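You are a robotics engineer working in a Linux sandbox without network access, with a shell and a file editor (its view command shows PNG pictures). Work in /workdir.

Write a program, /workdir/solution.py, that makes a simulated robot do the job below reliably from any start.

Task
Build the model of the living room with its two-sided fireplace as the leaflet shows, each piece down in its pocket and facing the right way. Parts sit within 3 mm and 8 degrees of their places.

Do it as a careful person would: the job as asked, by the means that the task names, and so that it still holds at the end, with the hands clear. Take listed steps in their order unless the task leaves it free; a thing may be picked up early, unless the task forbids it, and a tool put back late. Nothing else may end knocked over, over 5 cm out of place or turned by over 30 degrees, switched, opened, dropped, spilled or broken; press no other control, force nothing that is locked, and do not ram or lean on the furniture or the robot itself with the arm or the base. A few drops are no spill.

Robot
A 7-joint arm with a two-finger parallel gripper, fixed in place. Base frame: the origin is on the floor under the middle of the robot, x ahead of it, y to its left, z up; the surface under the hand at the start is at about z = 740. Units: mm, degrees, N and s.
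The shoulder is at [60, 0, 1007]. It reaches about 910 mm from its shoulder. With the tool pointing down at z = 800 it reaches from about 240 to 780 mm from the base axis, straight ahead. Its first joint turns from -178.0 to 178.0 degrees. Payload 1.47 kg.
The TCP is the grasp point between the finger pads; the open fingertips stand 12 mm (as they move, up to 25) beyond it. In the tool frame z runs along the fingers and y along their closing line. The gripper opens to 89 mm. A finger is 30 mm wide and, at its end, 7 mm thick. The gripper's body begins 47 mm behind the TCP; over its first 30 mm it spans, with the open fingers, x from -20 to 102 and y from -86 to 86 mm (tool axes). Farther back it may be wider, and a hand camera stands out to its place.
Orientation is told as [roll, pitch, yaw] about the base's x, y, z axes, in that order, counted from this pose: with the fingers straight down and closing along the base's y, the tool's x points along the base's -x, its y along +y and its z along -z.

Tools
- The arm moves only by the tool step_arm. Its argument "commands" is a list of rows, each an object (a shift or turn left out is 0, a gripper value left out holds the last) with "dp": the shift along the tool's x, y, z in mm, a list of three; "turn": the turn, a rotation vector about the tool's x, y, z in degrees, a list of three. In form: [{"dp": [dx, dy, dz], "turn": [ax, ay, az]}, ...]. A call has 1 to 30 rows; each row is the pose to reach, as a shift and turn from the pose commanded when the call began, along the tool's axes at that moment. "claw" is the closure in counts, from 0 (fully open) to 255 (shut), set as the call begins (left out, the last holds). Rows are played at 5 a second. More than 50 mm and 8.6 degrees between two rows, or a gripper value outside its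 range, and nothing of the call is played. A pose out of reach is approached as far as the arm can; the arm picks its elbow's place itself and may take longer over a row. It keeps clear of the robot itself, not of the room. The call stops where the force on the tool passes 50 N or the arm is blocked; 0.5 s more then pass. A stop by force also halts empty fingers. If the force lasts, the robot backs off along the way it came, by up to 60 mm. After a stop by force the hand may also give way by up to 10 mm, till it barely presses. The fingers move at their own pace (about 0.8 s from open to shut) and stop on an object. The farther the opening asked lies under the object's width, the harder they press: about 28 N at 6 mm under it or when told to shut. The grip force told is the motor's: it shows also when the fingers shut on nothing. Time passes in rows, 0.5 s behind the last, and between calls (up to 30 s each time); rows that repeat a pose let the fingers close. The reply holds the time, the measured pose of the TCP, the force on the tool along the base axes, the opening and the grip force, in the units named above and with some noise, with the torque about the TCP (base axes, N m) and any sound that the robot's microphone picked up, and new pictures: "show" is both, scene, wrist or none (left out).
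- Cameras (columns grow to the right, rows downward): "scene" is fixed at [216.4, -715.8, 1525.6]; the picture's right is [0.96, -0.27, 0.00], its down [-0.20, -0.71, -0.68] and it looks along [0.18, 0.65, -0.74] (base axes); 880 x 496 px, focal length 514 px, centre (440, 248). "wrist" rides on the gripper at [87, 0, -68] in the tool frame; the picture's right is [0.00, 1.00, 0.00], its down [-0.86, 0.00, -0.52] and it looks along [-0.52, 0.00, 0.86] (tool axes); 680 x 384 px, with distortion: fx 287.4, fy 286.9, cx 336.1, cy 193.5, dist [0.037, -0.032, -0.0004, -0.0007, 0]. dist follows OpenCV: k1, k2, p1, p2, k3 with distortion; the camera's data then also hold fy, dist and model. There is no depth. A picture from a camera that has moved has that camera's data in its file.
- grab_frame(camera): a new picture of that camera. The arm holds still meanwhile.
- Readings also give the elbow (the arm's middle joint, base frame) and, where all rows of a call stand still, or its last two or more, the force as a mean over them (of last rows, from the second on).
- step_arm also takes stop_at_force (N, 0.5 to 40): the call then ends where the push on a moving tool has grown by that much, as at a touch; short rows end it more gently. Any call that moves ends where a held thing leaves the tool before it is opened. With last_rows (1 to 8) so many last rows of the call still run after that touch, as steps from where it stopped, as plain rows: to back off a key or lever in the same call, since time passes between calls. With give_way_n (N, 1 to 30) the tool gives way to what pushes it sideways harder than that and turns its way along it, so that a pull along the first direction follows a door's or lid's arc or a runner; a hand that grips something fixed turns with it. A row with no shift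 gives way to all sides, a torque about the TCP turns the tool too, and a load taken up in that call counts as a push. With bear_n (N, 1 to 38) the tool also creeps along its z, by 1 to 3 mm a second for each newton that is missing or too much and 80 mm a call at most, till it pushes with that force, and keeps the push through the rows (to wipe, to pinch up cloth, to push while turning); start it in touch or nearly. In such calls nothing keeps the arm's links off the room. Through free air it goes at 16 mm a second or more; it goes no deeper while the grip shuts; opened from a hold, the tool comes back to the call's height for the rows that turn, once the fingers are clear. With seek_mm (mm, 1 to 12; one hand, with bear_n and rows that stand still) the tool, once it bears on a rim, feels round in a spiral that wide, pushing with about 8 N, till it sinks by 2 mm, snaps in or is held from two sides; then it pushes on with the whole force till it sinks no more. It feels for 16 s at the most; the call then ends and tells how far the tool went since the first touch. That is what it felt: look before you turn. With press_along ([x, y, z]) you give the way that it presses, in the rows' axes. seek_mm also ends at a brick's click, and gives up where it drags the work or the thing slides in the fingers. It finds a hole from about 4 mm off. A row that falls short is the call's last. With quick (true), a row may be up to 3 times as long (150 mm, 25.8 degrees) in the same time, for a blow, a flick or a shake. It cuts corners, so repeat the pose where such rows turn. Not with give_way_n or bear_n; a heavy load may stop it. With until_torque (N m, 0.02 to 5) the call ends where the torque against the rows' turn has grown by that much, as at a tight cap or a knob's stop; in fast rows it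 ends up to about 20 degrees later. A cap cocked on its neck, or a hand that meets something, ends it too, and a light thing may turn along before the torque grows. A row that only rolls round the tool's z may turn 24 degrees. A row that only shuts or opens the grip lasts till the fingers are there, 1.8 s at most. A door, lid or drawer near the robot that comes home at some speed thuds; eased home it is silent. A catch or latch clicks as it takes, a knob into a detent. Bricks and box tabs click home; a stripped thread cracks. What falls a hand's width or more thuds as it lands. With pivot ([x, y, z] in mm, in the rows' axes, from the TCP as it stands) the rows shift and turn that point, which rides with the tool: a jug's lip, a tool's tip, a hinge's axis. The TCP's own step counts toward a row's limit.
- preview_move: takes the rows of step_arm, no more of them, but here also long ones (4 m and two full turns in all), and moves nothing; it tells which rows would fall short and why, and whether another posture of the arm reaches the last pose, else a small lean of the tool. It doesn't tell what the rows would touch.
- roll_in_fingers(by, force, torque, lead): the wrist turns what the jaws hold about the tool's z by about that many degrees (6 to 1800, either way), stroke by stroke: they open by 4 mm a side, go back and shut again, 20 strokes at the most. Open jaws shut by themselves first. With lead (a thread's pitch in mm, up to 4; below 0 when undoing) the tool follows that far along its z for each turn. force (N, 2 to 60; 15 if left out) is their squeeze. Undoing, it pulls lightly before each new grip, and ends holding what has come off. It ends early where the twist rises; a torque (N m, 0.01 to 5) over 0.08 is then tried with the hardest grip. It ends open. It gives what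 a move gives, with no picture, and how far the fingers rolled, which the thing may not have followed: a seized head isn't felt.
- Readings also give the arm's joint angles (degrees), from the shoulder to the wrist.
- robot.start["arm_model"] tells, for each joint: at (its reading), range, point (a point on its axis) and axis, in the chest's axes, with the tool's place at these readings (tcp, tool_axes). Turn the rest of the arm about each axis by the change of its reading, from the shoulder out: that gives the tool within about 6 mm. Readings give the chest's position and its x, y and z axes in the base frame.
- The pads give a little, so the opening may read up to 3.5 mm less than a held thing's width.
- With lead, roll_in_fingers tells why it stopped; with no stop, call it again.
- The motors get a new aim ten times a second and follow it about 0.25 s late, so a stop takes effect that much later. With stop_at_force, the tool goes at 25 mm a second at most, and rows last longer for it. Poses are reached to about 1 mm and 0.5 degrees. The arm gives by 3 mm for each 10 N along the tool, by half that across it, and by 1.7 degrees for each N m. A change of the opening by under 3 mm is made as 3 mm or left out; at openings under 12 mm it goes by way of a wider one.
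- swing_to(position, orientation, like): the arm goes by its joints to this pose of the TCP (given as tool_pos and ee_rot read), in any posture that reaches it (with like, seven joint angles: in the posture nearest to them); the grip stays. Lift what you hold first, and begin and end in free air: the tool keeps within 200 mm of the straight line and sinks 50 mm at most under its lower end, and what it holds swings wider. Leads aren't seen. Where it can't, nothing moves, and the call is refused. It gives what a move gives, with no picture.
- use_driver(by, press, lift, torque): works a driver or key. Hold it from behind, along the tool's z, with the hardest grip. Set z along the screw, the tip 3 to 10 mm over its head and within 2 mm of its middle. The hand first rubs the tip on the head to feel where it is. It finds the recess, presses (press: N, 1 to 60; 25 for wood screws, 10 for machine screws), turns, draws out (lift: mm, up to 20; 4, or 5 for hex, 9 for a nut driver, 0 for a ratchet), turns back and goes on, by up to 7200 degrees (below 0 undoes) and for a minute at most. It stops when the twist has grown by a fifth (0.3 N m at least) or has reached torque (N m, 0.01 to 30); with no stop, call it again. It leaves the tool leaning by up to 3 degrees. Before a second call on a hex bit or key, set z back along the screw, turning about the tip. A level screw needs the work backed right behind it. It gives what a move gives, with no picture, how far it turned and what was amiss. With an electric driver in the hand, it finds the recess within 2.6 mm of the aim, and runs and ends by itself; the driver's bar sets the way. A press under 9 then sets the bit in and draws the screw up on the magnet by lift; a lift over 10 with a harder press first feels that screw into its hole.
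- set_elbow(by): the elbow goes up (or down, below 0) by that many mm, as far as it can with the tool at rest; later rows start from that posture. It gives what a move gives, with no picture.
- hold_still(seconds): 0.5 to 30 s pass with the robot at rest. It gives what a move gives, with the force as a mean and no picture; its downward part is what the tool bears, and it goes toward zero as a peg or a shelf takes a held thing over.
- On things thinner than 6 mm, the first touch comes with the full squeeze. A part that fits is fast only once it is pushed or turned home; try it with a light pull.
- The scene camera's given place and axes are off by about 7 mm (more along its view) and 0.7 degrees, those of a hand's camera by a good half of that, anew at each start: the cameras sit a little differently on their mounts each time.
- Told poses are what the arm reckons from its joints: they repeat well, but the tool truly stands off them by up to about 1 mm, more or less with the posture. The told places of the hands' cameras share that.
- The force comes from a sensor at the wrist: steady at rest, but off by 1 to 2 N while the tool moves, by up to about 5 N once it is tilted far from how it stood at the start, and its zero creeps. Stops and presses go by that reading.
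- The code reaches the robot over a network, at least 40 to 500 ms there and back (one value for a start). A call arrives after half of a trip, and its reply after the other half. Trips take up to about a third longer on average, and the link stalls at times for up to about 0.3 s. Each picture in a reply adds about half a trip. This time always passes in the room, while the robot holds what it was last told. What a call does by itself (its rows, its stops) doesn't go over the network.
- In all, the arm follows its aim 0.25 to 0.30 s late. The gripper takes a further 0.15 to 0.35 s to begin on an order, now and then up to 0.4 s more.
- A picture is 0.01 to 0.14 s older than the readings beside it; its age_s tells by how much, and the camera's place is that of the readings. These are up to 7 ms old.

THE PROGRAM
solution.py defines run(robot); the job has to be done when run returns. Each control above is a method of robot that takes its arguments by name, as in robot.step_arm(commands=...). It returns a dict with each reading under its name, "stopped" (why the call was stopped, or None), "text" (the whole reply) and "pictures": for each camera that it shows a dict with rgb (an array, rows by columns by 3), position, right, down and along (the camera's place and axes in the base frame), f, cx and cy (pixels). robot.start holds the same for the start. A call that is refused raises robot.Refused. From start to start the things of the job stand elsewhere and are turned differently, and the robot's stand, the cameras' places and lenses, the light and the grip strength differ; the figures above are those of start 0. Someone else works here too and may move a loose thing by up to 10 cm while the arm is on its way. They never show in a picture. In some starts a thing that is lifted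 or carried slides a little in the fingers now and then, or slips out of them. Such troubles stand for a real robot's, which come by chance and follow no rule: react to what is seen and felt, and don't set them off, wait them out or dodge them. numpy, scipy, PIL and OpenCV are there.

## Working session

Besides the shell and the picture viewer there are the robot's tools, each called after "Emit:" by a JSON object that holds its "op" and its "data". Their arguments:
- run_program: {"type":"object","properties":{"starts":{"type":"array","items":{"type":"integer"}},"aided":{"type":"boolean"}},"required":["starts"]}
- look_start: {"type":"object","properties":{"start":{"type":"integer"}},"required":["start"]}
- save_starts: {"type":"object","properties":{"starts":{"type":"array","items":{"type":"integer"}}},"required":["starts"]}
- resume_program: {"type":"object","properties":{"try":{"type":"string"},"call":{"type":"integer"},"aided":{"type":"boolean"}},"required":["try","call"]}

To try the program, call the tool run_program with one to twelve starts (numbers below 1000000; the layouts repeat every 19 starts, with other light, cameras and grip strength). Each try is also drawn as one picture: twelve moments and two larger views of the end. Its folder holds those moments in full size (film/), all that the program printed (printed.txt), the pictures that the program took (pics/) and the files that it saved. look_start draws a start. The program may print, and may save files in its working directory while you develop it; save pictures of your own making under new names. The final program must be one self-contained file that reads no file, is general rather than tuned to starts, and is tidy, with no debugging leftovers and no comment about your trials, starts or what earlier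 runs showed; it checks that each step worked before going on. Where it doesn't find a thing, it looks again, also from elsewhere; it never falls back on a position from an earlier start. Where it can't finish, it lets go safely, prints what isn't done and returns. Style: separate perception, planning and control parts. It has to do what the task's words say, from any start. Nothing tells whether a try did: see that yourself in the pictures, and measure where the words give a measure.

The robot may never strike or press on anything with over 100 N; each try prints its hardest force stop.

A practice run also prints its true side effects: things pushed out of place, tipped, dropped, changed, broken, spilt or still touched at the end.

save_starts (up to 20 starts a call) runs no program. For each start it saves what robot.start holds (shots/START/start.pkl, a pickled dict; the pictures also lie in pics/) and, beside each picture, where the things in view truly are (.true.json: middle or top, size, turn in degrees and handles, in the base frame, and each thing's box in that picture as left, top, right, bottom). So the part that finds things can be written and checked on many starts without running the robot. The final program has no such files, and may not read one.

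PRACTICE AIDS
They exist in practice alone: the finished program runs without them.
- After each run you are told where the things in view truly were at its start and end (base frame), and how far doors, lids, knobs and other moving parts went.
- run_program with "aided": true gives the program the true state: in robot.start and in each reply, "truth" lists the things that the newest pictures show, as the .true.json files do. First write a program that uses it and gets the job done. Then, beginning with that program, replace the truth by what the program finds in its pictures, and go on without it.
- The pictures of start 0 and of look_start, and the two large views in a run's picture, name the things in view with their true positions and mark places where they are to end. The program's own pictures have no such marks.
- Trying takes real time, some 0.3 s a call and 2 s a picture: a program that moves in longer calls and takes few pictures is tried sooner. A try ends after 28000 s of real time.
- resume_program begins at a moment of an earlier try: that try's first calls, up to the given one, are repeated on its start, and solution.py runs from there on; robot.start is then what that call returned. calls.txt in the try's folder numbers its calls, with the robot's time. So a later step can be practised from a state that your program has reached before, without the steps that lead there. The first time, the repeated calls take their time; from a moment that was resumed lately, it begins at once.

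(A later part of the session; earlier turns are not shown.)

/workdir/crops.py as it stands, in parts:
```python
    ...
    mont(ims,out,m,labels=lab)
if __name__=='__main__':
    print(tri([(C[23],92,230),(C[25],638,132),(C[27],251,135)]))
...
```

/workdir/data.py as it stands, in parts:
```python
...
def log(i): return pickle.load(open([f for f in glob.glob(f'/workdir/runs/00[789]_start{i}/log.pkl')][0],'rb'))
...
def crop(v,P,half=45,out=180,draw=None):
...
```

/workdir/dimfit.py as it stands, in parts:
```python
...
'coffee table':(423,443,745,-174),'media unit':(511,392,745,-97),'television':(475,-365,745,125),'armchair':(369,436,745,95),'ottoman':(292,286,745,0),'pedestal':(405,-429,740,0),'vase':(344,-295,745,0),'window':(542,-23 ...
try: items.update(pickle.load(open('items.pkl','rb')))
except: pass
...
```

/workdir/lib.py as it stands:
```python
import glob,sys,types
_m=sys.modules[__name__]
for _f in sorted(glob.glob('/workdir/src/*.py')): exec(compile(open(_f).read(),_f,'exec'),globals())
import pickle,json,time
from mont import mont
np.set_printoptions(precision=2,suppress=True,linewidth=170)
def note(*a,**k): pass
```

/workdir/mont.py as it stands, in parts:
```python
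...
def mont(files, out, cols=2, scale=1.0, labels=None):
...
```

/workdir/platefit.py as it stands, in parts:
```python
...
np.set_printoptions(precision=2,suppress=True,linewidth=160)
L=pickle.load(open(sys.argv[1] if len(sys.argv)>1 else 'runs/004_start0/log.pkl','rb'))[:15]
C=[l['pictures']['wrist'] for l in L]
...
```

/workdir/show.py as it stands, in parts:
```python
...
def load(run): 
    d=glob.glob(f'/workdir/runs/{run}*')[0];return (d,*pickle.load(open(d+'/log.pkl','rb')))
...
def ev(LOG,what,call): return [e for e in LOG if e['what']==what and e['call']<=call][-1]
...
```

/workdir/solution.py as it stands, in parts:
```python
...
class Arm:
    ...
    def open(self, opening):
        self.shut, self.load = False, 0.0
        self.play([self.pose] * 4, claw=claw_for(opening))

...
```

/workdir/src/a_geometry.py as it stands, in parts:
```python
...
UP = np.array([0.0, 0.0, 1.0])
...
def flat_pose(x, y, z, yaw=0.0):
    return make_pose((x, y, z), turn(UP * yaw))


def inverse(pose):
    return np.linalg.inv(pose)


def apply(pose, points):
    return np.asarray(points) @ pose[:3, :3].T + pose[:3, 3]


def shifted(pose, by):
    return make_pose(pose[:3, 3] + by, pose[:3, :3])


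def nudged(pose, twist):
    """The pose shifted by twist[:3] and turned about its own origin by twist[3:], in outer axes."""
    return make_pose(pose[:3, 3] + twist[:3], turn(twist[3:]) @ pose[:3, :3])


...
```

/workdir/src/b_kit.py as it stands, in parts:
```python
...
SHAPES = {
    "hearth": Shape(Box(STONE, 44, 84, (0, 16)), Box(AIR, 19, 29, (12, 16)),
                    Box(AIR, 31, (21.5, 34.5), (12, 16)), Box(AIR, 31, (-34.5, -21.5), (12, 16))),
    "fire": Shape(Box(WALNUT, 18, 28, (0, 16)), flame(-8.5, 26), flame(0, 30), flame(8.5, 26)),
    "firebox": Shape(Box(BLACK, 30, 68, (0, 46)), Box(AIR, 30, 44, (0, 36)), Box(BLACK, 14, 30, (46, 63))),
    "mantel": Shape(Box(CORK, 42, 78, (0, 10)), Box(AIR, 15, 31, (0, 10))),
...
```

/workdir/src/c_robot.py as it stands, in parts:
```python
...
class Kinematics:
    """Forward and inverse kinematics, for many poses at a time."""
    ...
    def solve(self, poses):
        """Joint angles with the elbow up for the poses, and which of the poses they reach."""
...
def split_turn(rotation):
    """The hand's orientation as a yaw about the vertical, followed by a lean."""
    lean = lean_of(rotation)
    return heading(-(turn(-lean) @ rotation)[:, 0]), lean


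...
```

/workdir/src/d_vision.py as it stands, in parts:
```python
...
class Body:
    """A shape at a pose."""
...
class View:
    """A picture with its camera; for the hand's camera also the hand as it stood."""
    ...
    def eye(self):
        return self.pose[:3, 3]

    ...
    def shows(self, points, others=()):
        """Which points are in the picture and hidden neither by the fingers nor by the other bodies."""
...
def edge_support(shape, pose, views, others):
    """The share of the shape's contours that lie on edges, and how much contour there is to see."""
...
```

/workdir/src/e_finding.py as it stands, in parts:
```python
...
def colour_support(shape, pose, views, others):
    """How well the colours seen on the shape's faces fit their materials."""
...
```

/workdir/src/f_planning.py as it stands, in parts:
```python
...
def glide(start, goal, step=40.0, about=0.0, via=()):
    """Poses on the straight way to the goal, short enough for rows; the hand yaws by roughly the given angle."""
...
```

View /workdir/v/a.png

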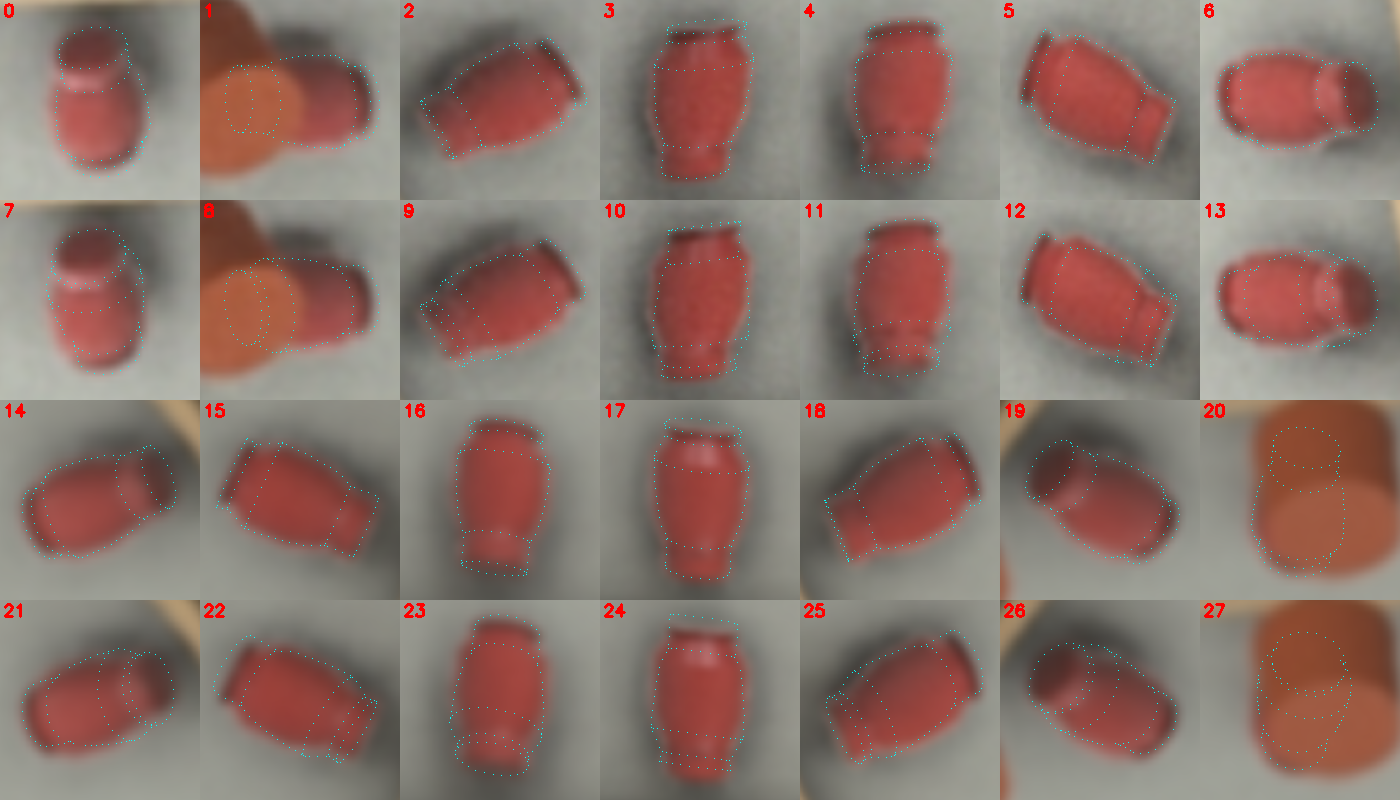

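```bash
cd /workdir && grep -n "def fit_held" -A22 solution.py; cat o1 | head -40; python3 - <<'E'
import json
for t in json.load(open('/workdir/shots/17/pics/000_scene.true.json'))['things'][:4]: print(t)
E
cat dev/survey.py | head -30
```

```text
744:def fit_held(shape, pose, view, others):
745-    """The held shape's pose near the given one, or one to which it has slid or tipped between the pads."""
746-    frame = make_pose(apply(pose, shape.middle), view.tool[:3, :3])
747-    kept = fit_pose(shape, pose, [view], others, [0.5, 0.8, 0.2, 0.4, 0.5, 1], (5, 4, 3, 2, 2), frame)
748-    starts = [moved_in(frame, np.array([x, 0, z, 0, tip, 0]), pose) for x, z, tip in lattice([-5, 0, 5], [0, 6], [-10, 0, 10])]
749-    slid = [fit_pose(shape, start, [view], others, [4, 0.8, 4, 0.5, 8, 1], (10, 7, 5, 3, 2, 2), frame) for start in starts]
750-    supports = [edge_support(shape, option, [view], others)[0] for option in (kept, *slid)]
751-    note("held", kept=supports[0], slid=max(supports[1:]), by=twist_between(inverse(frame) @ pose, inverse(frame) @ slid[np.argmax(supports[1:])]))  # DEBUG
752-    supports[0] += 0.1
753-    return (kept, *slid)[np.argmax(supports)]
754-
755-
756-def search_plate(views, centre, extent, yaws, cell):
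757-    """The plate's pose within the extent round the centre, by its pattern of light wood and dark pockets."""
758-    half = round(240 / cell)
759-    axis = cell * np.arange(-round(extent / cell) - half, round(extent / cell) + half + 1)
760-    ground = lattice(axis, axis, [0]) + centre
761-    wood, votes = np.zeros(len(ground)), np.zeros(len(ground))
762-    for view in views:
763-        pixels = view.project(ground)
764-        shown = sample(view.open_mask, pixels, cv2.INTER_NEAREST)
765-        red, _, blue = sample(view.image, pixels).T
766-        wood += shown * np.clip(((red - blue) / (red + 60) - 0.2) * 12, -1, 1)
== 015_start6
fire  | 53 0.53 z 0.54 0.2 full 0.54 [0.1 0.1 0.4] | 54 0.51 z 0.52 -0.1 full 0.52 [-0.1 -0.1 -0.5]
firebox  | 68 0.78 | 70 0.68 z 0.73 0.2 full 0.73 [0.  0.2 0.1]
mantel  | 85 0.83 z 0.84 0.1 full 0.88 [-0.4  0.4  0.2] | 89 0.85
chimney  | 103 0.82 | 106 0.81 z 0.84 0.2 full 0.86 [ 0.2  0.2 -0.1]
corner  | 117 0.29 z 0.75 2.4 full 0.79 [ 1.2  2.  -4.7] | 119 0.72 z 0.72 -0.0 full 0.77 [ 1.5 -0.4 -4.5]
seat  | 130 0.73 z 0.88 -0.4 full 0.88 [-0.3 -0.3  0.3] | 132 0.64
seat  | 148 0.81 | 149 0.59 z 0.61 0.2 full 0.62 [-0.2  0.2  0.4]
media unit  | 160 0.84 | 161 0.88 z 0.91 -0.2 full 0.92 [-0.  -0.2 -0.3]
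coffee table  | 207 0.84 z 0.86 0.2 full 0.90 [ 0.2 -0.1 -0.7] | 211 0.91
armchair  | 238 0.08 z 0.29 18.7 full 0.64 [-0.3 10.7 35.8] | 243 0.11 z 0.55 7.0 full 0.74 [  0.4  12.5 -41.7]
armchair  | 281 0.53 z 0.69 -0.4 full 0.81 [ -2.   18.6 -32. ] | 283 0.73 z 0.77 -0.2 full 0.81 [-1.7  1.6 -1. ]
armchair  | 295 0.51 z 0.64 -0.5 full 0.81 [-1.4  0.4  2.4] | 297 0.65 z 0.72 0.4 full 0.73 [0.1 0.3 0.6]
ottoman  | 307 0.52 z 0.76 0.6 full 0.77 [ 0.4  0.3 -0. ] | 309 0.57 z 0.80 -0.5 full 0.80 [ 0.1 -0.6  0.7]
ottoman  | 338 0.76 z 0.85 0.2 full 0.86 [ 0.5 -0.2  0.2] | 339 0.57 z 0.87 -0.7 full 0.88 [ 0.4 -1.   0.1]
pedestal  | 351 0.63 z 0.66 -0.2 full 0.68 [-0.5  0.1  0.2] | 352 0.56 z 0.56 0.0 full 0.56 [-0.2  0.2 -0.1]
vase  | 369 0.71 z 0.73 -0.0 full 0.76 [0.  0.  0.9] | 373 0.63
lamp  | 399 0.77 | 401 0.77 z 0.82 -0.4 full 0.82 [ 0.  -0.4  0.1]
plant  | 424 0.58 z 0.90 -0.6 full 0.90 [-0.5 -0.1 -0.9]
plant  | 437 0.78 z 0.84 -0.4 full 0.84 [ 0.2 -0.6  0. ] | 441 0.76 z 0.81 -0.3 full 0.81 [ 0.4 -0.7 -0.4]
== 015_start8
hearth  | 41 0.86 | 42 0.82 z 0.88 0.3 full 0.89 [0.3 0.1 0.3]
fire  | 54 0.49 z 0.50 0.1 full 0.54 [-0.4  0.6  0.9] | 57 0.32 z 0.42 0.6 full 0.48 [ 0.6 14.4 53.1]
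firebox  | 67 0.64 | 71 0.48 z 0.59 -0.3 full 0.63 [-0.6  0.   0.1]
mantel  | 83 0.80 z 0.81 0.1 full 0.87 [-0.6  0.6 -0.5] | 85 0.81 z 0.87 0.3 full 0.88 [-0.3  0.6 -0.1]
chimney  | 97 0.23 z 0.70 4.8 full 0.81 [-0.8  5.1  0.2] | 99 0.74 z 0.76 -0.2 full 0.79 [ 0.5 -0.3 -0.2]
corner  | 110 0.82 z 0.82 -0.1 full 0.88 [ 0.5 -0.3 -0.4] | 114 0.68 z 0.81 -0.4 full 0.82 [ 0.3 -0.5 -0.2]
seat  | 165 0.72 | 166 0.49 z 0.49 0.0 full 0.51 [-0.3  0.4 -0.6]
seat  | 179 0.73 z 0.82 0.5 full 0.84 [-0.1  0.4  0.6] | 180 0.54 z 0.60 -0.3 full 0.63 [ 0.1 -0.6  0.8]
mantel  | 325 0.69 z 0.79 0.3 full 0.80 [ 0.2  0.3 -0.3]
fire  | 353 0.77 z 0.87 0.4 full 0.87 [0.2 0.2 0.1] | 354 0.56 z 0.70 -0.4 full 0.70 [ 0.  -0.5 -0.4]
firebox  | 366 0.80 | 367 0.60 z 0.71 0.3 full 0.71 [0.  0.3 0. ]
chimney  | 431 0.30 z 0.81 4.7 full 0.86 [-0.2  4.7  0.4] | 433 0.80 z 0.82 0.2 full 0.85 [-0.2  0.1  0.4]
media unit  | 444 0.79 z 0.88 0.4 full 0.90 [ 0.2  0.3 -0.1] | 445 0.85
coffee table  | 455 0.86 | 457 0.81 z 0.87 0.3 full 0.87 [-0.1  0.4 -0.1]
television  | 469 0.55 z 0.58 -0.3 full 0.59 [  0.3   4.6 -34.9] | 471 0.61 z 0.62 3.7 full 0.65 [ 0.5 -0.1 -5.9]
chimney  | 520 0.17 z 0.35 19.2 full 0.68 [ -3.6  25.2 -11.2]
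fire  | 560 0.84 | 561 0.72 z 0.77 0.2 full 0.77 [0.1 0.1 0. ]
firebox  | 576 0.70 z 0.76 0.3 full 0.76 [-0.   0.3 -0.2] | 580 0.58 z 0.65 0.3 full 0.65 [-0.1  0.3  0. ]
== 014_start5
{'name': 'model hearth', 'centre': [487.0, 172.0, 753.0], 'size': [44.0, 84.0, 16.0], 'yaw': 6.0, 'tilt': 0, 'foot_top_z': [745.0, 761.0], 'box': [333, 123, 376, 158]}
{'name': 'model log fire', 'centre': [380.0, 207.0, 760.0], 'size': [18.0, 28.0, 30.0], 'yaw': 173.0, 'tilt': 0, 'foot_top_z': [745.0, 775.0], 'box': [294, 148, 309, 164]}
{'name': 'model firebox', 'centre': [537.0, -311.0, 774.0], 'size': [30.0, 68.0, 63.0], 'yaw': 4.0, 'tilt': 5, 'foot_top_z': [740.0, 809.0], 'box': [519, 247, 561, 292]}
{'name': 'model mantel', 'centre': [418.0, -352.0, 750.0], 'size': [42.0, 78.0, 10.0], 'yaw': 178.0, 'tilt': 0, 'foot_top_z': [745.0, 755.0], 'box': [483, 305, 533, 353]}
import pickle,time
def run(robot):
    arm=Arm(robot); kin=Kinematics(robot.start); log=[]
    vs=[View(robot.start,'scene'),View(robot.start)]
    plate,sc=search_plate(vs,np.array([450,0,760.]),520,np.arange(0,360,4),5)
    plate,sc=search_plate(vs,plate[:3,3],30,heading(plate[:3,0])+np.arange(-4,4,.5),2.5)
    frame=shifted(plate,-20*UP)
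    nav=Navigator(kin,apply(frame,[0,-80,240]))
    unknown=Body(Shape(Box(WOOD,1200,420,(0,85)),step=3.0),shifted(frame,0*UP))
    terrain=Terrain(frame,[unknown])
    camera=inverse(vs[1].tool)@vs[1].told
    pts=np.vstack([body_points(),finger_points(89)])
    arm.limber_up();print(arm.reading['joint angles'],arm.reading['stopped'])
    def visit(target,stations,tag):
        yaw=heading(frame[:3,0])
        for p in nav.tour(terrain,camera,target,[(b+yaw,s,d) for b,s,d in stations],arm.pose):
            path=nav.route(terrain,arm.pose,p,pts)
            if path is None: print('no route',tag); continue
            ok=arm.follow(path,look=True); r=arm.reading
            err=twist_between(p,arm.pose)
            if not ok or np.abs(err).max()>1.5: print(tag,'ERR',r['stopped'],err.round(1),r['joint angles'])
            if ok:
                r=dict(r);r['tag']=tag;r['goal']=p;r['plate']=plate;r['rows']=len(path);log.append(r)
    visit(plate[:3,3],[(0,31,270),(90,31,270),(180,31,270),(270,31,270),(45,5,250),(225,5,250),(135,5,250)],'plate')
    for side in (-1,1):
        visit(apply(frame,[side*335,-10,25]),[(0,31,320),(60,31,320),(120,31,320),(180,31,320),(240,31,320),(300,31,320),(0,3,330)],side)
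    print(len(log),'views; time',arm.reading['time_s'],'J3',[round(r['joint angles'][2]) for r in log])
    pickle.dump(log,open('log.pkl','wb'))
```

```bash
cd /workdir && export OMP_NUM_THREADS=1 OPENBLAS_NUM_THREADS=1 && cat > t.py <<'E'
from show import *
for r in ('015_start2','015_start3','015_start6','015_start8'):
    d,LOG,CALLS,st=load(r);print('==',r,len(CALLS))
    table=[e for e in LOG if e['what']=='stock'][0]['table']
    for e in LOG:
        if e['what']=='setback':
            print(e['call'],e['why'])
    for k,(n,kw,s) in enumerate(CALLS):
        if s['stopped'] and 'grown' not in s['stopped'] and 'touch' not in s['stopped']: print('   ',k+1,s['stopped'][:90],apply(inverse(table),s['tool_pos']).round(0),s['gripper_width'])
E
python3 t.py | cut -c1-170 | head -120
```

```text
== 015_start2 752
109 corner: the fingers met something
179 coffee table: the piece slipped in the fingers or out of them
485 firebox: the piece slipped in the fingers or out of them
542 firebox: the piece slipped in the fingers or out of them
560 firebox: the way with the piece is not free
580 firebox: the way with the piece is not free
664 mantel: the piece slipped in the fingers or out of them
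    35 stopped in row 15: the force on the tool changed by as much as was asked; the commanded po [24.  0. 48.] 43.9
    49 stopped in row 9: the force on the tool changed by as much as was asked; the commanded pos [12.  0. 64.] 27.9
    66 stopped in row 10: the force on the tool changed by as much as was asked; the commanded po [24. -0. 67.] 68.3
    86 stopped in row 28: the force on the tool changed by as much as was asked; the commanded po [24. -2. 93.] 77.9
    101 stopped in row 14: the force on the tool changed by as much as was asked; the commanded po [ 24.  -1. 119.] 32.0
    107 stopped in row 9: the force on the tool changed by as much as was asked; the commanded pos [-395. -130.   69.] 52.0
    126 stopped in row 13: the force on the tool changed by as much as was asked; the commanded po [-140.  -93.   51.] 42.2
    141 stopped in row 12: the force on the tool changed by as much as was asked; the commanded po [-139.  -46.   49.] 42.2
    155 stopped in row 12: the force on the tool changed by as much as was asked; the commanded po [-92. -93.  49.] 42.2
    169 stopped in row 14: the force on the tool changed by as much as was asked; the commanded po [-92.  98.  52.] 25.8
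    177 stopped in row 23: the held thing left the tool; the commanded pose is now the measured on [-66. -13.  76.] 41.1
    201 stopped in row 9: the force on the tool changed by as much as was asked; the commanded pos [-520. -165.   38.] 32.0
    215 stopped in row 8: the force on the tool changed by as much as was asked; the commanded pos [-280.  -20.   25.] 77.9
    229 stopped in row 11: the force on the tool changed by as much as was asked; the commanded po [24. -1. 63.] 68.0
    241 stopped in row 29: the force on the tool changed by as much as was asked; the commanded po [24. -1. 93.] 77.9
    257 stopped in row 6: the force on the tool changed by as much as was asked; the commanded pos [ 25.  -0. 126.] 32.0
    274 stopped in row 13: the force on the tool changed by as much as was asked; the commanded po [-67. -11.  49.] 52.0
    289 stopped in row 14: the force on the tool changed by as much as was asked; the commanded po [-99.  98.  78.] 6.8
    302 stopped in row 11: the force on the tool changed by as much as was asked; the commanded po [137.  42.  58.] 38.1
    315 stopped in row 13: the force on the tool changed by as much as was asked; the commanded po [141. -80.  54.] 36.0
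    330 stopped in row 10: the force on the tool changed by as much as was asked; the commanded po [83. 43. 57.] 26.9
    337 stopped in row 10: the force on the tool changed by as much as was asked; the commanded po [83. 43. 57.] 26.9
    343 stopped in row 9: the force on the tool changed by as much as was asked; the commanded pos [84. 44. 57.] 26.9
    360 stopped in row 13: the force on the tool changed by as much as was asked; the commanded po [ 82. -80.  51.] 26.9
    373 stopped in row 14: the force on the tool changed by as much as was asked; the commanded po [131. -19.  63.] 39.4
    388 stopped in row 13: the force on the tool changed by as much as was asked; the commanded po [131. -19.  91.] 20.7
    397 stopped in row 5: the force on the tool changed by as much as was asked; the commanded pos [269. 116.  59.] 20.1
    404 stopped in row 8: the force on the tool changed by as much as was asked; the commanded pos [104. 109.  75.] 9.9
    409 stopped in row 8: the force on the tool changed by as much as was asked; the commanded pos [103. 108.  74.] 9.9
    424 stopped in row 13: the force on the tool changed by as much as was asked; the commanded po [-14. -96. 102.] 24.1
    436 stopped in row 13: the force on the tool changed by as much as was asked; the commanded po [-5. 98. 64.] 26.9
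    456 stopped in row 8: the force on the tool changed by as much as was asked; the commanded pos [-311.  -93.   42.] 32.0
    471 stopped in row 9: the force on the tool changed by as much as was asked; the commanded pos [-512. -165.   23.] 77.9
    483 stopped in row 19: the held thing left the tool; the commanded pose is now the measured on [286. -65.  65.] 6.5
    502 stopped in row 8: the force on the tool changed by as much as was asked; the commanded pos [24.  0. 68.] 18.0
    507 stopped in row 7: the force on the tool changed by as much as was asked; the commanded pos [23.  0. 68.] 18.0
    514 stopped in row 8: the force on the tool changed by as much as was asked; the commanded pos [24.  2. 68.] 18.0
    520 stopped in row 7: the force on the tool changed by as much as was asked; the commanded pos [22. -0. 68.] 18.0
    526 stopped in row 8: the force on the tool changed by as much as was asked; the commanded pos [23.  2. 68.] 18.0
    532 stopped in row 10: the force on the tool changed by as much as was asked; the commanded po [25. -1. 66.] 18.0
    540 stopped in row 29: the held thing left the tool; the commanded pose is now the measured on [ 417. -128.   82.] 33.3
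    558 stopped in row 15: the force on the tool changed by as much as was asked; the commanded po [349. -82.  36.] 68.0
    576 stopped in row 10: the force on the tool changed by as much as was asked; the commanded po [ 326. -103.   46.] 68.0
    602 stopped in row 6: the force on the tool changed by as much as was asked; the commanded pos [24. -0. 65.] 68.0
    618 stopped in row 28: the force on the tool changed by as much as was asked; the commanded po [24.  0. 96.] 77.9
    632 stopped in row 15: the force on the tool changed by as much as was asked; the commanded po [ 24.   1. 120.] 32.0
    652 stopped in row 8: the force on the tool changed by as much as was asked; the commanded pos [-313.  -93.   41.] 32.0
    662 stopped in row 24: the held thing left the tool; the commanded pose is now the measured on [-378. -116.   85.] 0.0
    683 stopped in row 10: the force on the tool changed by as much as was asked; the commanded po [-521. -165.   35.] 68.0
    694 stopped in row 8: the force on the tool changed by as much as was asked; the commanded pos [24.  0. 66.] 18.0
    710 stopped in row 11: the force on the tool changed by as much as was asked; the commanded po [24. -1. 63.] 68.0
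    724 stopped in row 27: the force on the tool changed by as much as was asked; the commanded po [24. -0. 94.] 77.9
    743 stopped in row 15: the force on the tool changed by as much as was asked; the commanded po [ 24.  -0. 119.] 32.0
== 015_start3 908
138 seat: the piece does not seem to sit in its place
231 television: the piece does not seem to sit in its place
291 ottoman: the piece slipped in the fingers or out of them
326 ottoman: there is no room for the hand as it holds the piece now
453 vase: the piece did not stay as it was put
612 mantel: the piece slipped in the fingers or out of them
629 mantel: the piece slipped in the fingers or out of them
657 no transfer mantel
678 no transfer mantel
699 no transfer mantel
720 no transfer mantel
741 mantel: the fingers did not close on the piece
769 no transfer mantel
786 mantel: the piece is not where it was
814 no transfer mantel
838 mantel: the piece is not where it was
866 no transfer mantel
887 no transfer mantel
    42 stopped in row 8: the force on the tool changed by as much as was asked; the commanded pos [25.  0. 54.] 43.9
    58 stopped in row 12: the force on the tool changed by as much as was asked; the commanded po [25. -1. 58.] 17.9
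    74 stopped in row 6: the force on the tool changed by as much as was asked; the commanded pos [27. -1. 68.] 68.1
    88 stopped in row 28: the force on the tool changed by as much as was asked; the commanded po [13. -1. 93.] 78.0
    101 stopped in row 16: the force on the tool changed by as much as was asked; the commanded po [ 11.  -1. 129.] 63.9
    116 stopped in row 12: the force on the tool changed by as much as was asked; the commanded po [-137.  -95.   51.] 42.1
    132 stopped in row 10: the force on the tool changed by as much as was asked; the commanded po [-138.  -48.   54.] 42.1
    156 stopped in row 8: the force on the tool changed by as much as was asked; the commanded pos [-138.  -46.   55.] 42.1
    171 stopped in row 12: the force on the tool changed by as much as was asked; the commanded po [-90. -93.  50.] 42.1
    185 stopped in row 14: the force on the tool changed by as much as was asked; the commanded po [-90.  98.  58.] 26.0
    201 stopped in row 14: the force on the tool changed by as much as was asked; the commanded po [-66. -12.  50.] 52.0
    214 stopped in row 9: the force on the tool changed by as much as was asked; the commanded pos [-512. -158.   35.] 63.9
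    227 stopped in row 10: the force on the tool changed by as much as was asked; the commanded po [-98.  98.  76.] 6.9
    250 stopped in row 15: the force on the tool changed by as much as was asked; the commanded po [142.  42.  54.] 36.1
    261 stopped in row 13: the force on the tool changed by as much as was asked; the commanded po [140. -80.  53.] 36.1
    272 stopped in row 10: the force on the tool changed by as much as was asked; the commanded po [83. 43. 57.] 26.9
    277 stopped in row 9: the force on the tool changed by as much as was asked; the commanded pos [83. 43. 56.] 26.9
    289 stopped in row 8: the held thing left the tool; the commanded pose is now the measured one [-174. -138.  108.] 0.0
    308 stopped in row 8: the force on the tool changed by as much as was asked; the commanded pos [-485. -168.   34.] 25.5
    322 stopped in row 8: the force on the tool changed by as much as was asked; the commanded pos [-500. -181.   33.] 26.9
    344 stopped in row 7: the force on the tool changed by as much as was asked; the commanded pos [-508. -178.   31.] 26.9
    358 stopped in row 7: the force on the tool changed by as much as was asked; the commanded pos [ 80. -81.  57.] 26.9
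    400 stopped in row 12: the force on the tool changed by as much as was asked; the commanded po [ 80. 107.  74.] 9.9
    414 stopped in row 15: the force on the tool changed by as much as was asked; the commanded po [-17. -97.  97.] 25.3
    426 stopped in row 13: the force on the tool changed by as much as was asked; the commanded po [-4. 98. 64.] 26.5
    449 stopped in row 4: the force on the tool changed by as much as was asked; the commanded pos [-494. -165.   31.] 20.7
    470 stopped in row 8: the force on the tool changed by as much as was asked; the commanded pos [-485. -151.   36.] 20.7
    508 stopped in row 9: the force on the tool changed by as much as was asked; the commanded pos [-520. -165.   36.] 32.0
    520 stopped in row 10: the force on the tool changed by as much as was asked; the commanded po [312. -92.  25.] 78.0
    534 stopped in row 8: the force on the tool changed by as much as was asked; the commanded pos [-312.  -92.   43.] 68.1
    553 stopped in row 7: the force on the tool changed by as much as was asked; the commanded pos [24.  1. 67.] 17.9
    561 stopped in row 8: the force on the tool changed by as much as was asked; the commanded pos [25.  1. 66.] 17.9
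    567 stopped in row 8: the force on the tool changed by as much as was asked; the commanded pos [26.  2. 66.] 17.9
    573 stopped in row 7: the force on the tool changed by as much as was asked; the commanded pos [23. -0. 67.] 17.9
    581 stopped in row 8: the force on the tool changed by as much as was asked; the commanded pos [25.  3. 66.] 17.9
    587 stopped in row 14: the force on the tool changed by as much as was asked; the commanded po [25.  0. 63.] 17.9
    599 stopped in row 10: the force on the tool changed by as much as was asked; the commanded po [25.  0. 65.] 68.1
    610 stopped in row 10: the held thing left the tool; the commanded pose is now the measured on [205. -38.  92.] 6.9
    627 stopped in row 7: the held thing left the tool; the commanded pose is now the measured one [175. -53. 101.] 9.7
== 015_start6 454
```

```bash
cd /workdir && export OMP_NUM_THREADS=1 OPENBLAS_NUM_THREADS=1 && cat > t.py <<'E'
from show import *
d,LOG,CALLS,st=load('015_start2');kin=Kinematics(st)
for c in (557,575,592):
    e=ev(LOG,'plan',c);print(e['call'],e['kind'],e['final'],e['cost'],e['total'])
    a,b=shifted(e['source']@e['grasp'],12*UP),shifted(e['target']@e['grasp'],30*UP)
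    J,ok=kin.solve([a,b]);print(J.round(0),ok,split_turn(a[:3,:3]),split_turn(b[:3,:3]),a[:3,3],b[:3,3])
    spin=(J[1,0]-J[0,0])-(J[1,6]-J[0,6]);P=glide(a,b,40,spin);J,ok=kin.solve([shifted(p,30*UP) for p in P]);print(np.c_[J,ok][::2].round(0))
print(st['arm_model']['range'])
E
python3 t.py
```

```text
549 firebox False 7.482609292251931 12.30702554271015
[[ 19.  22.   0. 128. -88.  37. 135.]
 [-19.  26.   0. 118.  82.  36.  55.]] [ True  True] (np.float64(140.56835924643283), array([-28.58, -34.76,   0.  ])) (np.float64(36.349682203207934), array([ 26.67, -36.24,   0.  ])) [574.62  80.9  787.38] [ 627.73 -107.08  809.55]
[[  16.   17.    0.  130.  -85.   33.  135.    1.]
 [  10.   15.    0.  131.  -89.   25.  145.    1.]
 [   4.   15.    0.  131.  -93.   18.  155.    1.]
 [  -1.   16.    0.  130.  -97.   10.  165.    1.]
 [  -7.   17.    0.  128. -102.    8.  176.    0.]
 [ -12.   18.    0.  126. -103.    8. -176.    0.]
 [   4.   18.    0.  127.   96.    8.   10.    0.]
 [  -1.   17.    0.  127.   90.    9.   23.    1.]
 [  -7.   18.    0.  126.   85.   17.   34.    1.]
 [ -12.   19.    0.  124.   82.   25.   44.    1.]
 [ -17.   21.    0.  121.   79.   33.   55.    1.]]
567 firebox False 7.829647289985012 12.652144860985056
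[[  13.   20.    0.  127.  -63.   27.  -71.]
 [ -25.   29.    0.  120.   97.   50. -143.]] [ True  True] (np.float64(-39.508110436682685), array([-19.09, -23.15,   0.  ])) (np.float64(-143.65031779679205), array([ 35.56, -48.32,   0.  ])) [573.29  82.27 788.38] [ 627.16 -107.5   811.6 ]
[[  11.   15.    0.  130.  -58.   24.  -73.    1.]
 [   6.   15.    0.  132.  -61.   16.  -64.    1.]
 [  -0.   15.    0.  133.  -64.    8.  -55.    0.]
 [  -6.   15.    0.  134.  -64.    8.  -49.    0.]
 [  10.   16.    0.  130.   84.    8. -173.    0.]
 [   4.   17.    0.  128.   98.    8.  180.    0.]
 [  -1.   16.    0.  128.  100.   13. -176.    0.]
 [  -7.   17.    0.  127.  100.   21. -169.    0.]
 [ -12.   18.    0.  127.   99.   30. -161.    1.]
 [ -17.   20.    0.  125.   97.   38. -153.    1.]
 [ -22.   23.    0.  122.   95.   46. -144.    1.]]
587 firebox True 1.900113689511288 1.900113689511288
[[ 12.  20.   0. 123.  -0.  37. -89.]
 [ 47.  16.   0. 121.  -0.  43. -89.]] [ True  True] (np.float64(-79.65951297551841), array([ 0., -0.,  0.])) (np.float64(-44.04091944002156), array([-0.12, -0.07,  0.  ])) [541.93  98.06 791.68] [399.02 365.63 831.55]
[[ 16.  14.   0. 125.  -0.  41. -89.   1.]
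 [ 25.  11.   0. 127.  -0.  42. -89.   1.]
 [ 34.  10.   0. 126.  -0.  44. -88.   1.]
 [ 43.  12.   0. 122.  -0.  46. -88.   1.]]
[[-175.0, 175.0], [-116.0, 118.0], [-175.0, 175.0], [-3.0, 181.0], [-175.0, 175.0], [-95.0, 178.0], [-175.0, 175.0]]
```

```bash
cd /workdir && export OMP_NUM_THREADS=1 OPENBLAS_NUM_THREADS=1 && cat > t.py <<'E'
from show import *
import collections
G=collections.defaultdict(list);S=collections.defaultdict(list);Z=collections.defaultdict(list)
for r in ('015_start2','015_start3','015_start6','015_start8'):
    d,LOG,CALLS,st=load(r)
    for e in LOG:
        if e['what']=='gone' and e['amount']>20: G[e['kind']].append(e['credit'])
        if e['what']=='sight': S[e['kind']].append(e['credit'])
        if e['what']=='seated' and e['amount']>40: Z[e['kind']].append(e['support'])
for k in SHAPES: print(k,len(G[k]),np.sort(G[k])[:6],'sight',np.sort(S[k])[:4],'seated',np.sort(Z[k])[:4])
E
python3 t.py
```

```text
hearth 0 [] sight [0.77 0.77 0.79 0.79] seated [0.73 0.73 0.74 0.74]
fire 7 [0.35 0.47 0.47 0.48 0.5  0.51] sight [0.28 0.29 0.29 0.36] seated [0.4  0.42 0.46 0.46]
firebox 7 [0.36 0.36 0.43 0.47 0.51 0.56] sight [0.37 0.37 0.38 0.41] seated [0.56 0.59 0.6  0.6 ]
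mantel 9 [0.42 0.43 0.5  0.52 0.54 0.77] sight [0.12 0.13 0.22 0.36] seated [0.75 0.77 0.78 0.78]
chimney 7 [0.58 0.74 0.75 0.79 0.81 0.83] sight [0.64 0.69 0.69 0.72] seated [0.73 0.73 0.75 0.75]
corner 4 [0.5  0.68 0.74 0.76] sight [0.3  0.42 0.59 0.61] seated [0.69 0.72 0.72 0.73]
seat 26 [0.59 0.63 0.65 0.65 0.66 0.66] sight [0.46 0.51 0.54 0.55] seated [0.41 0.61 0.66 0.68]
coffee table 19 [0.58 0.61 0.62 0.64 0.65 0.66] sight [0.22 0.47 0.58 0.62] seated [0.78 0.79 0.81 0.81]
media unit 11 [0.82 0.83 0.85 0.87 0.88 0.89] sight [0.84 0.88 0.9  0.9 ] seated [0.74 0.74 0.76 0.76]
television 10 [0.43 0.46 0.47 0.47 0.54 0.59] sight [0.56 0.57 0.58 0.62] seated [0.62 0.62 0.62 0.63]
armchair 35 [0.14 0.48 0.48 0.52 0.53 0.55] sight [0.35 0.37 0.41 0.5 ] seated [0.74 0.75 0.76 0.76]
ottoman 48 [0.43 0.51 0.52 0.67 0.67 0.7 ] sight [0.52 0.55 0.56 0.56] seated [0.67 0.75 0.76 0.79]
pedestal 11 [0.38 0.5  0.52 0.57 0.63 0.65] sight [0.55 0.6  0.64 0.69] seated [0.24 0.26 0.26 0.26]
vase 14 [0.16 0.22 0.25 0.5  0.53 0.55] sight [0.16 0.35 0.44 0.49] seated [0.17 0.23 0.71 0.73]
window 20 [0.4  0.42 0.42 0.44 0.45 0.48] sight [0.4  0.53 0.57 0.6 ] seated [0.62 0.66 0.66 0.67]
lamp 22 [0.58 0.62 0.66 0.72 0.72 0.72] sight [0.72 0.75 0.78 0.78] seated [0.8  0.81 0.82 0.84]
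plant 15 [0.53 0.6  0.66 0.67 0.68 0.7 ] sight [0.47 0.49 0.49 0.56] seated [0.76 0.77 0.79 0.8 ]
```

```bash
cd /workdir && export OMP_NUM_THREADS=1 OPENBLAS_NUM_THREADS=1 && cat > closeup.py <<'E'
from data import *
import sys
L=pickle.load(open('runs/004_start0/log.pkl','rb'));he=pickle.load(open('he0.pkl','rb'));V0=[View(l,mount=nudged(np.eye(4),he[:6])) for l in L[15:]]
it={k:flat_pose(*v) for k,v in pickle.load(open('items.pkl','rb')).items()}
def close(k,n=6):
    S=SHAPES[k];q=it[k];c=apply(q,S.middle);O=[Body(SHAPES[o],it[o]) for o in it if o!=k]
    return sorted([v for v in V0 if v.shows(Body(S,q).points,O).mean()>.95],key=lambda v:np.linalg.norm(v.eye-c))[:n],O
if __name__=='__main__':
    ims=[]
    for k in sys.argv[1:]:
        S=SHAPES[k];q=it[k];c=apply(q,S.middle);VV,O=close(k)
        ims+=[crop(v,c,S.radius*1.1,230) for v in VV]+[crop(v,c,S.radius*1.1,230,[(Body(S,q),(255,255,0))]) for v in VV]
        print(k,[round(float(edge_support(S,q,[v],O)[0]),2) for v in VV],[round(float(colour_support(S,q,[v],O)),2) for v in VV])
    mont(ims,'v/a.png',6)
E
python3 closeup.py fire ottoman pedestal
```

```text
fire [0.78, 0.77, 0.74, 0.75, 0.75, 0.77] [0.71, 0.67, 0.74, 0.74, 0.75, 0.76]
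ottoman [0.83, 0.89, 0.93, 0.9, 0.87, 0.9] [0.96, 0.91, 0.9, 0.81, 0.83, 0.84]
pedestal [0.85, 0.77, 0.77, 0.75, 0.82, 0.76] [0.96, 0.94, 0.85, 0.87, 0.67, 0.86]
```

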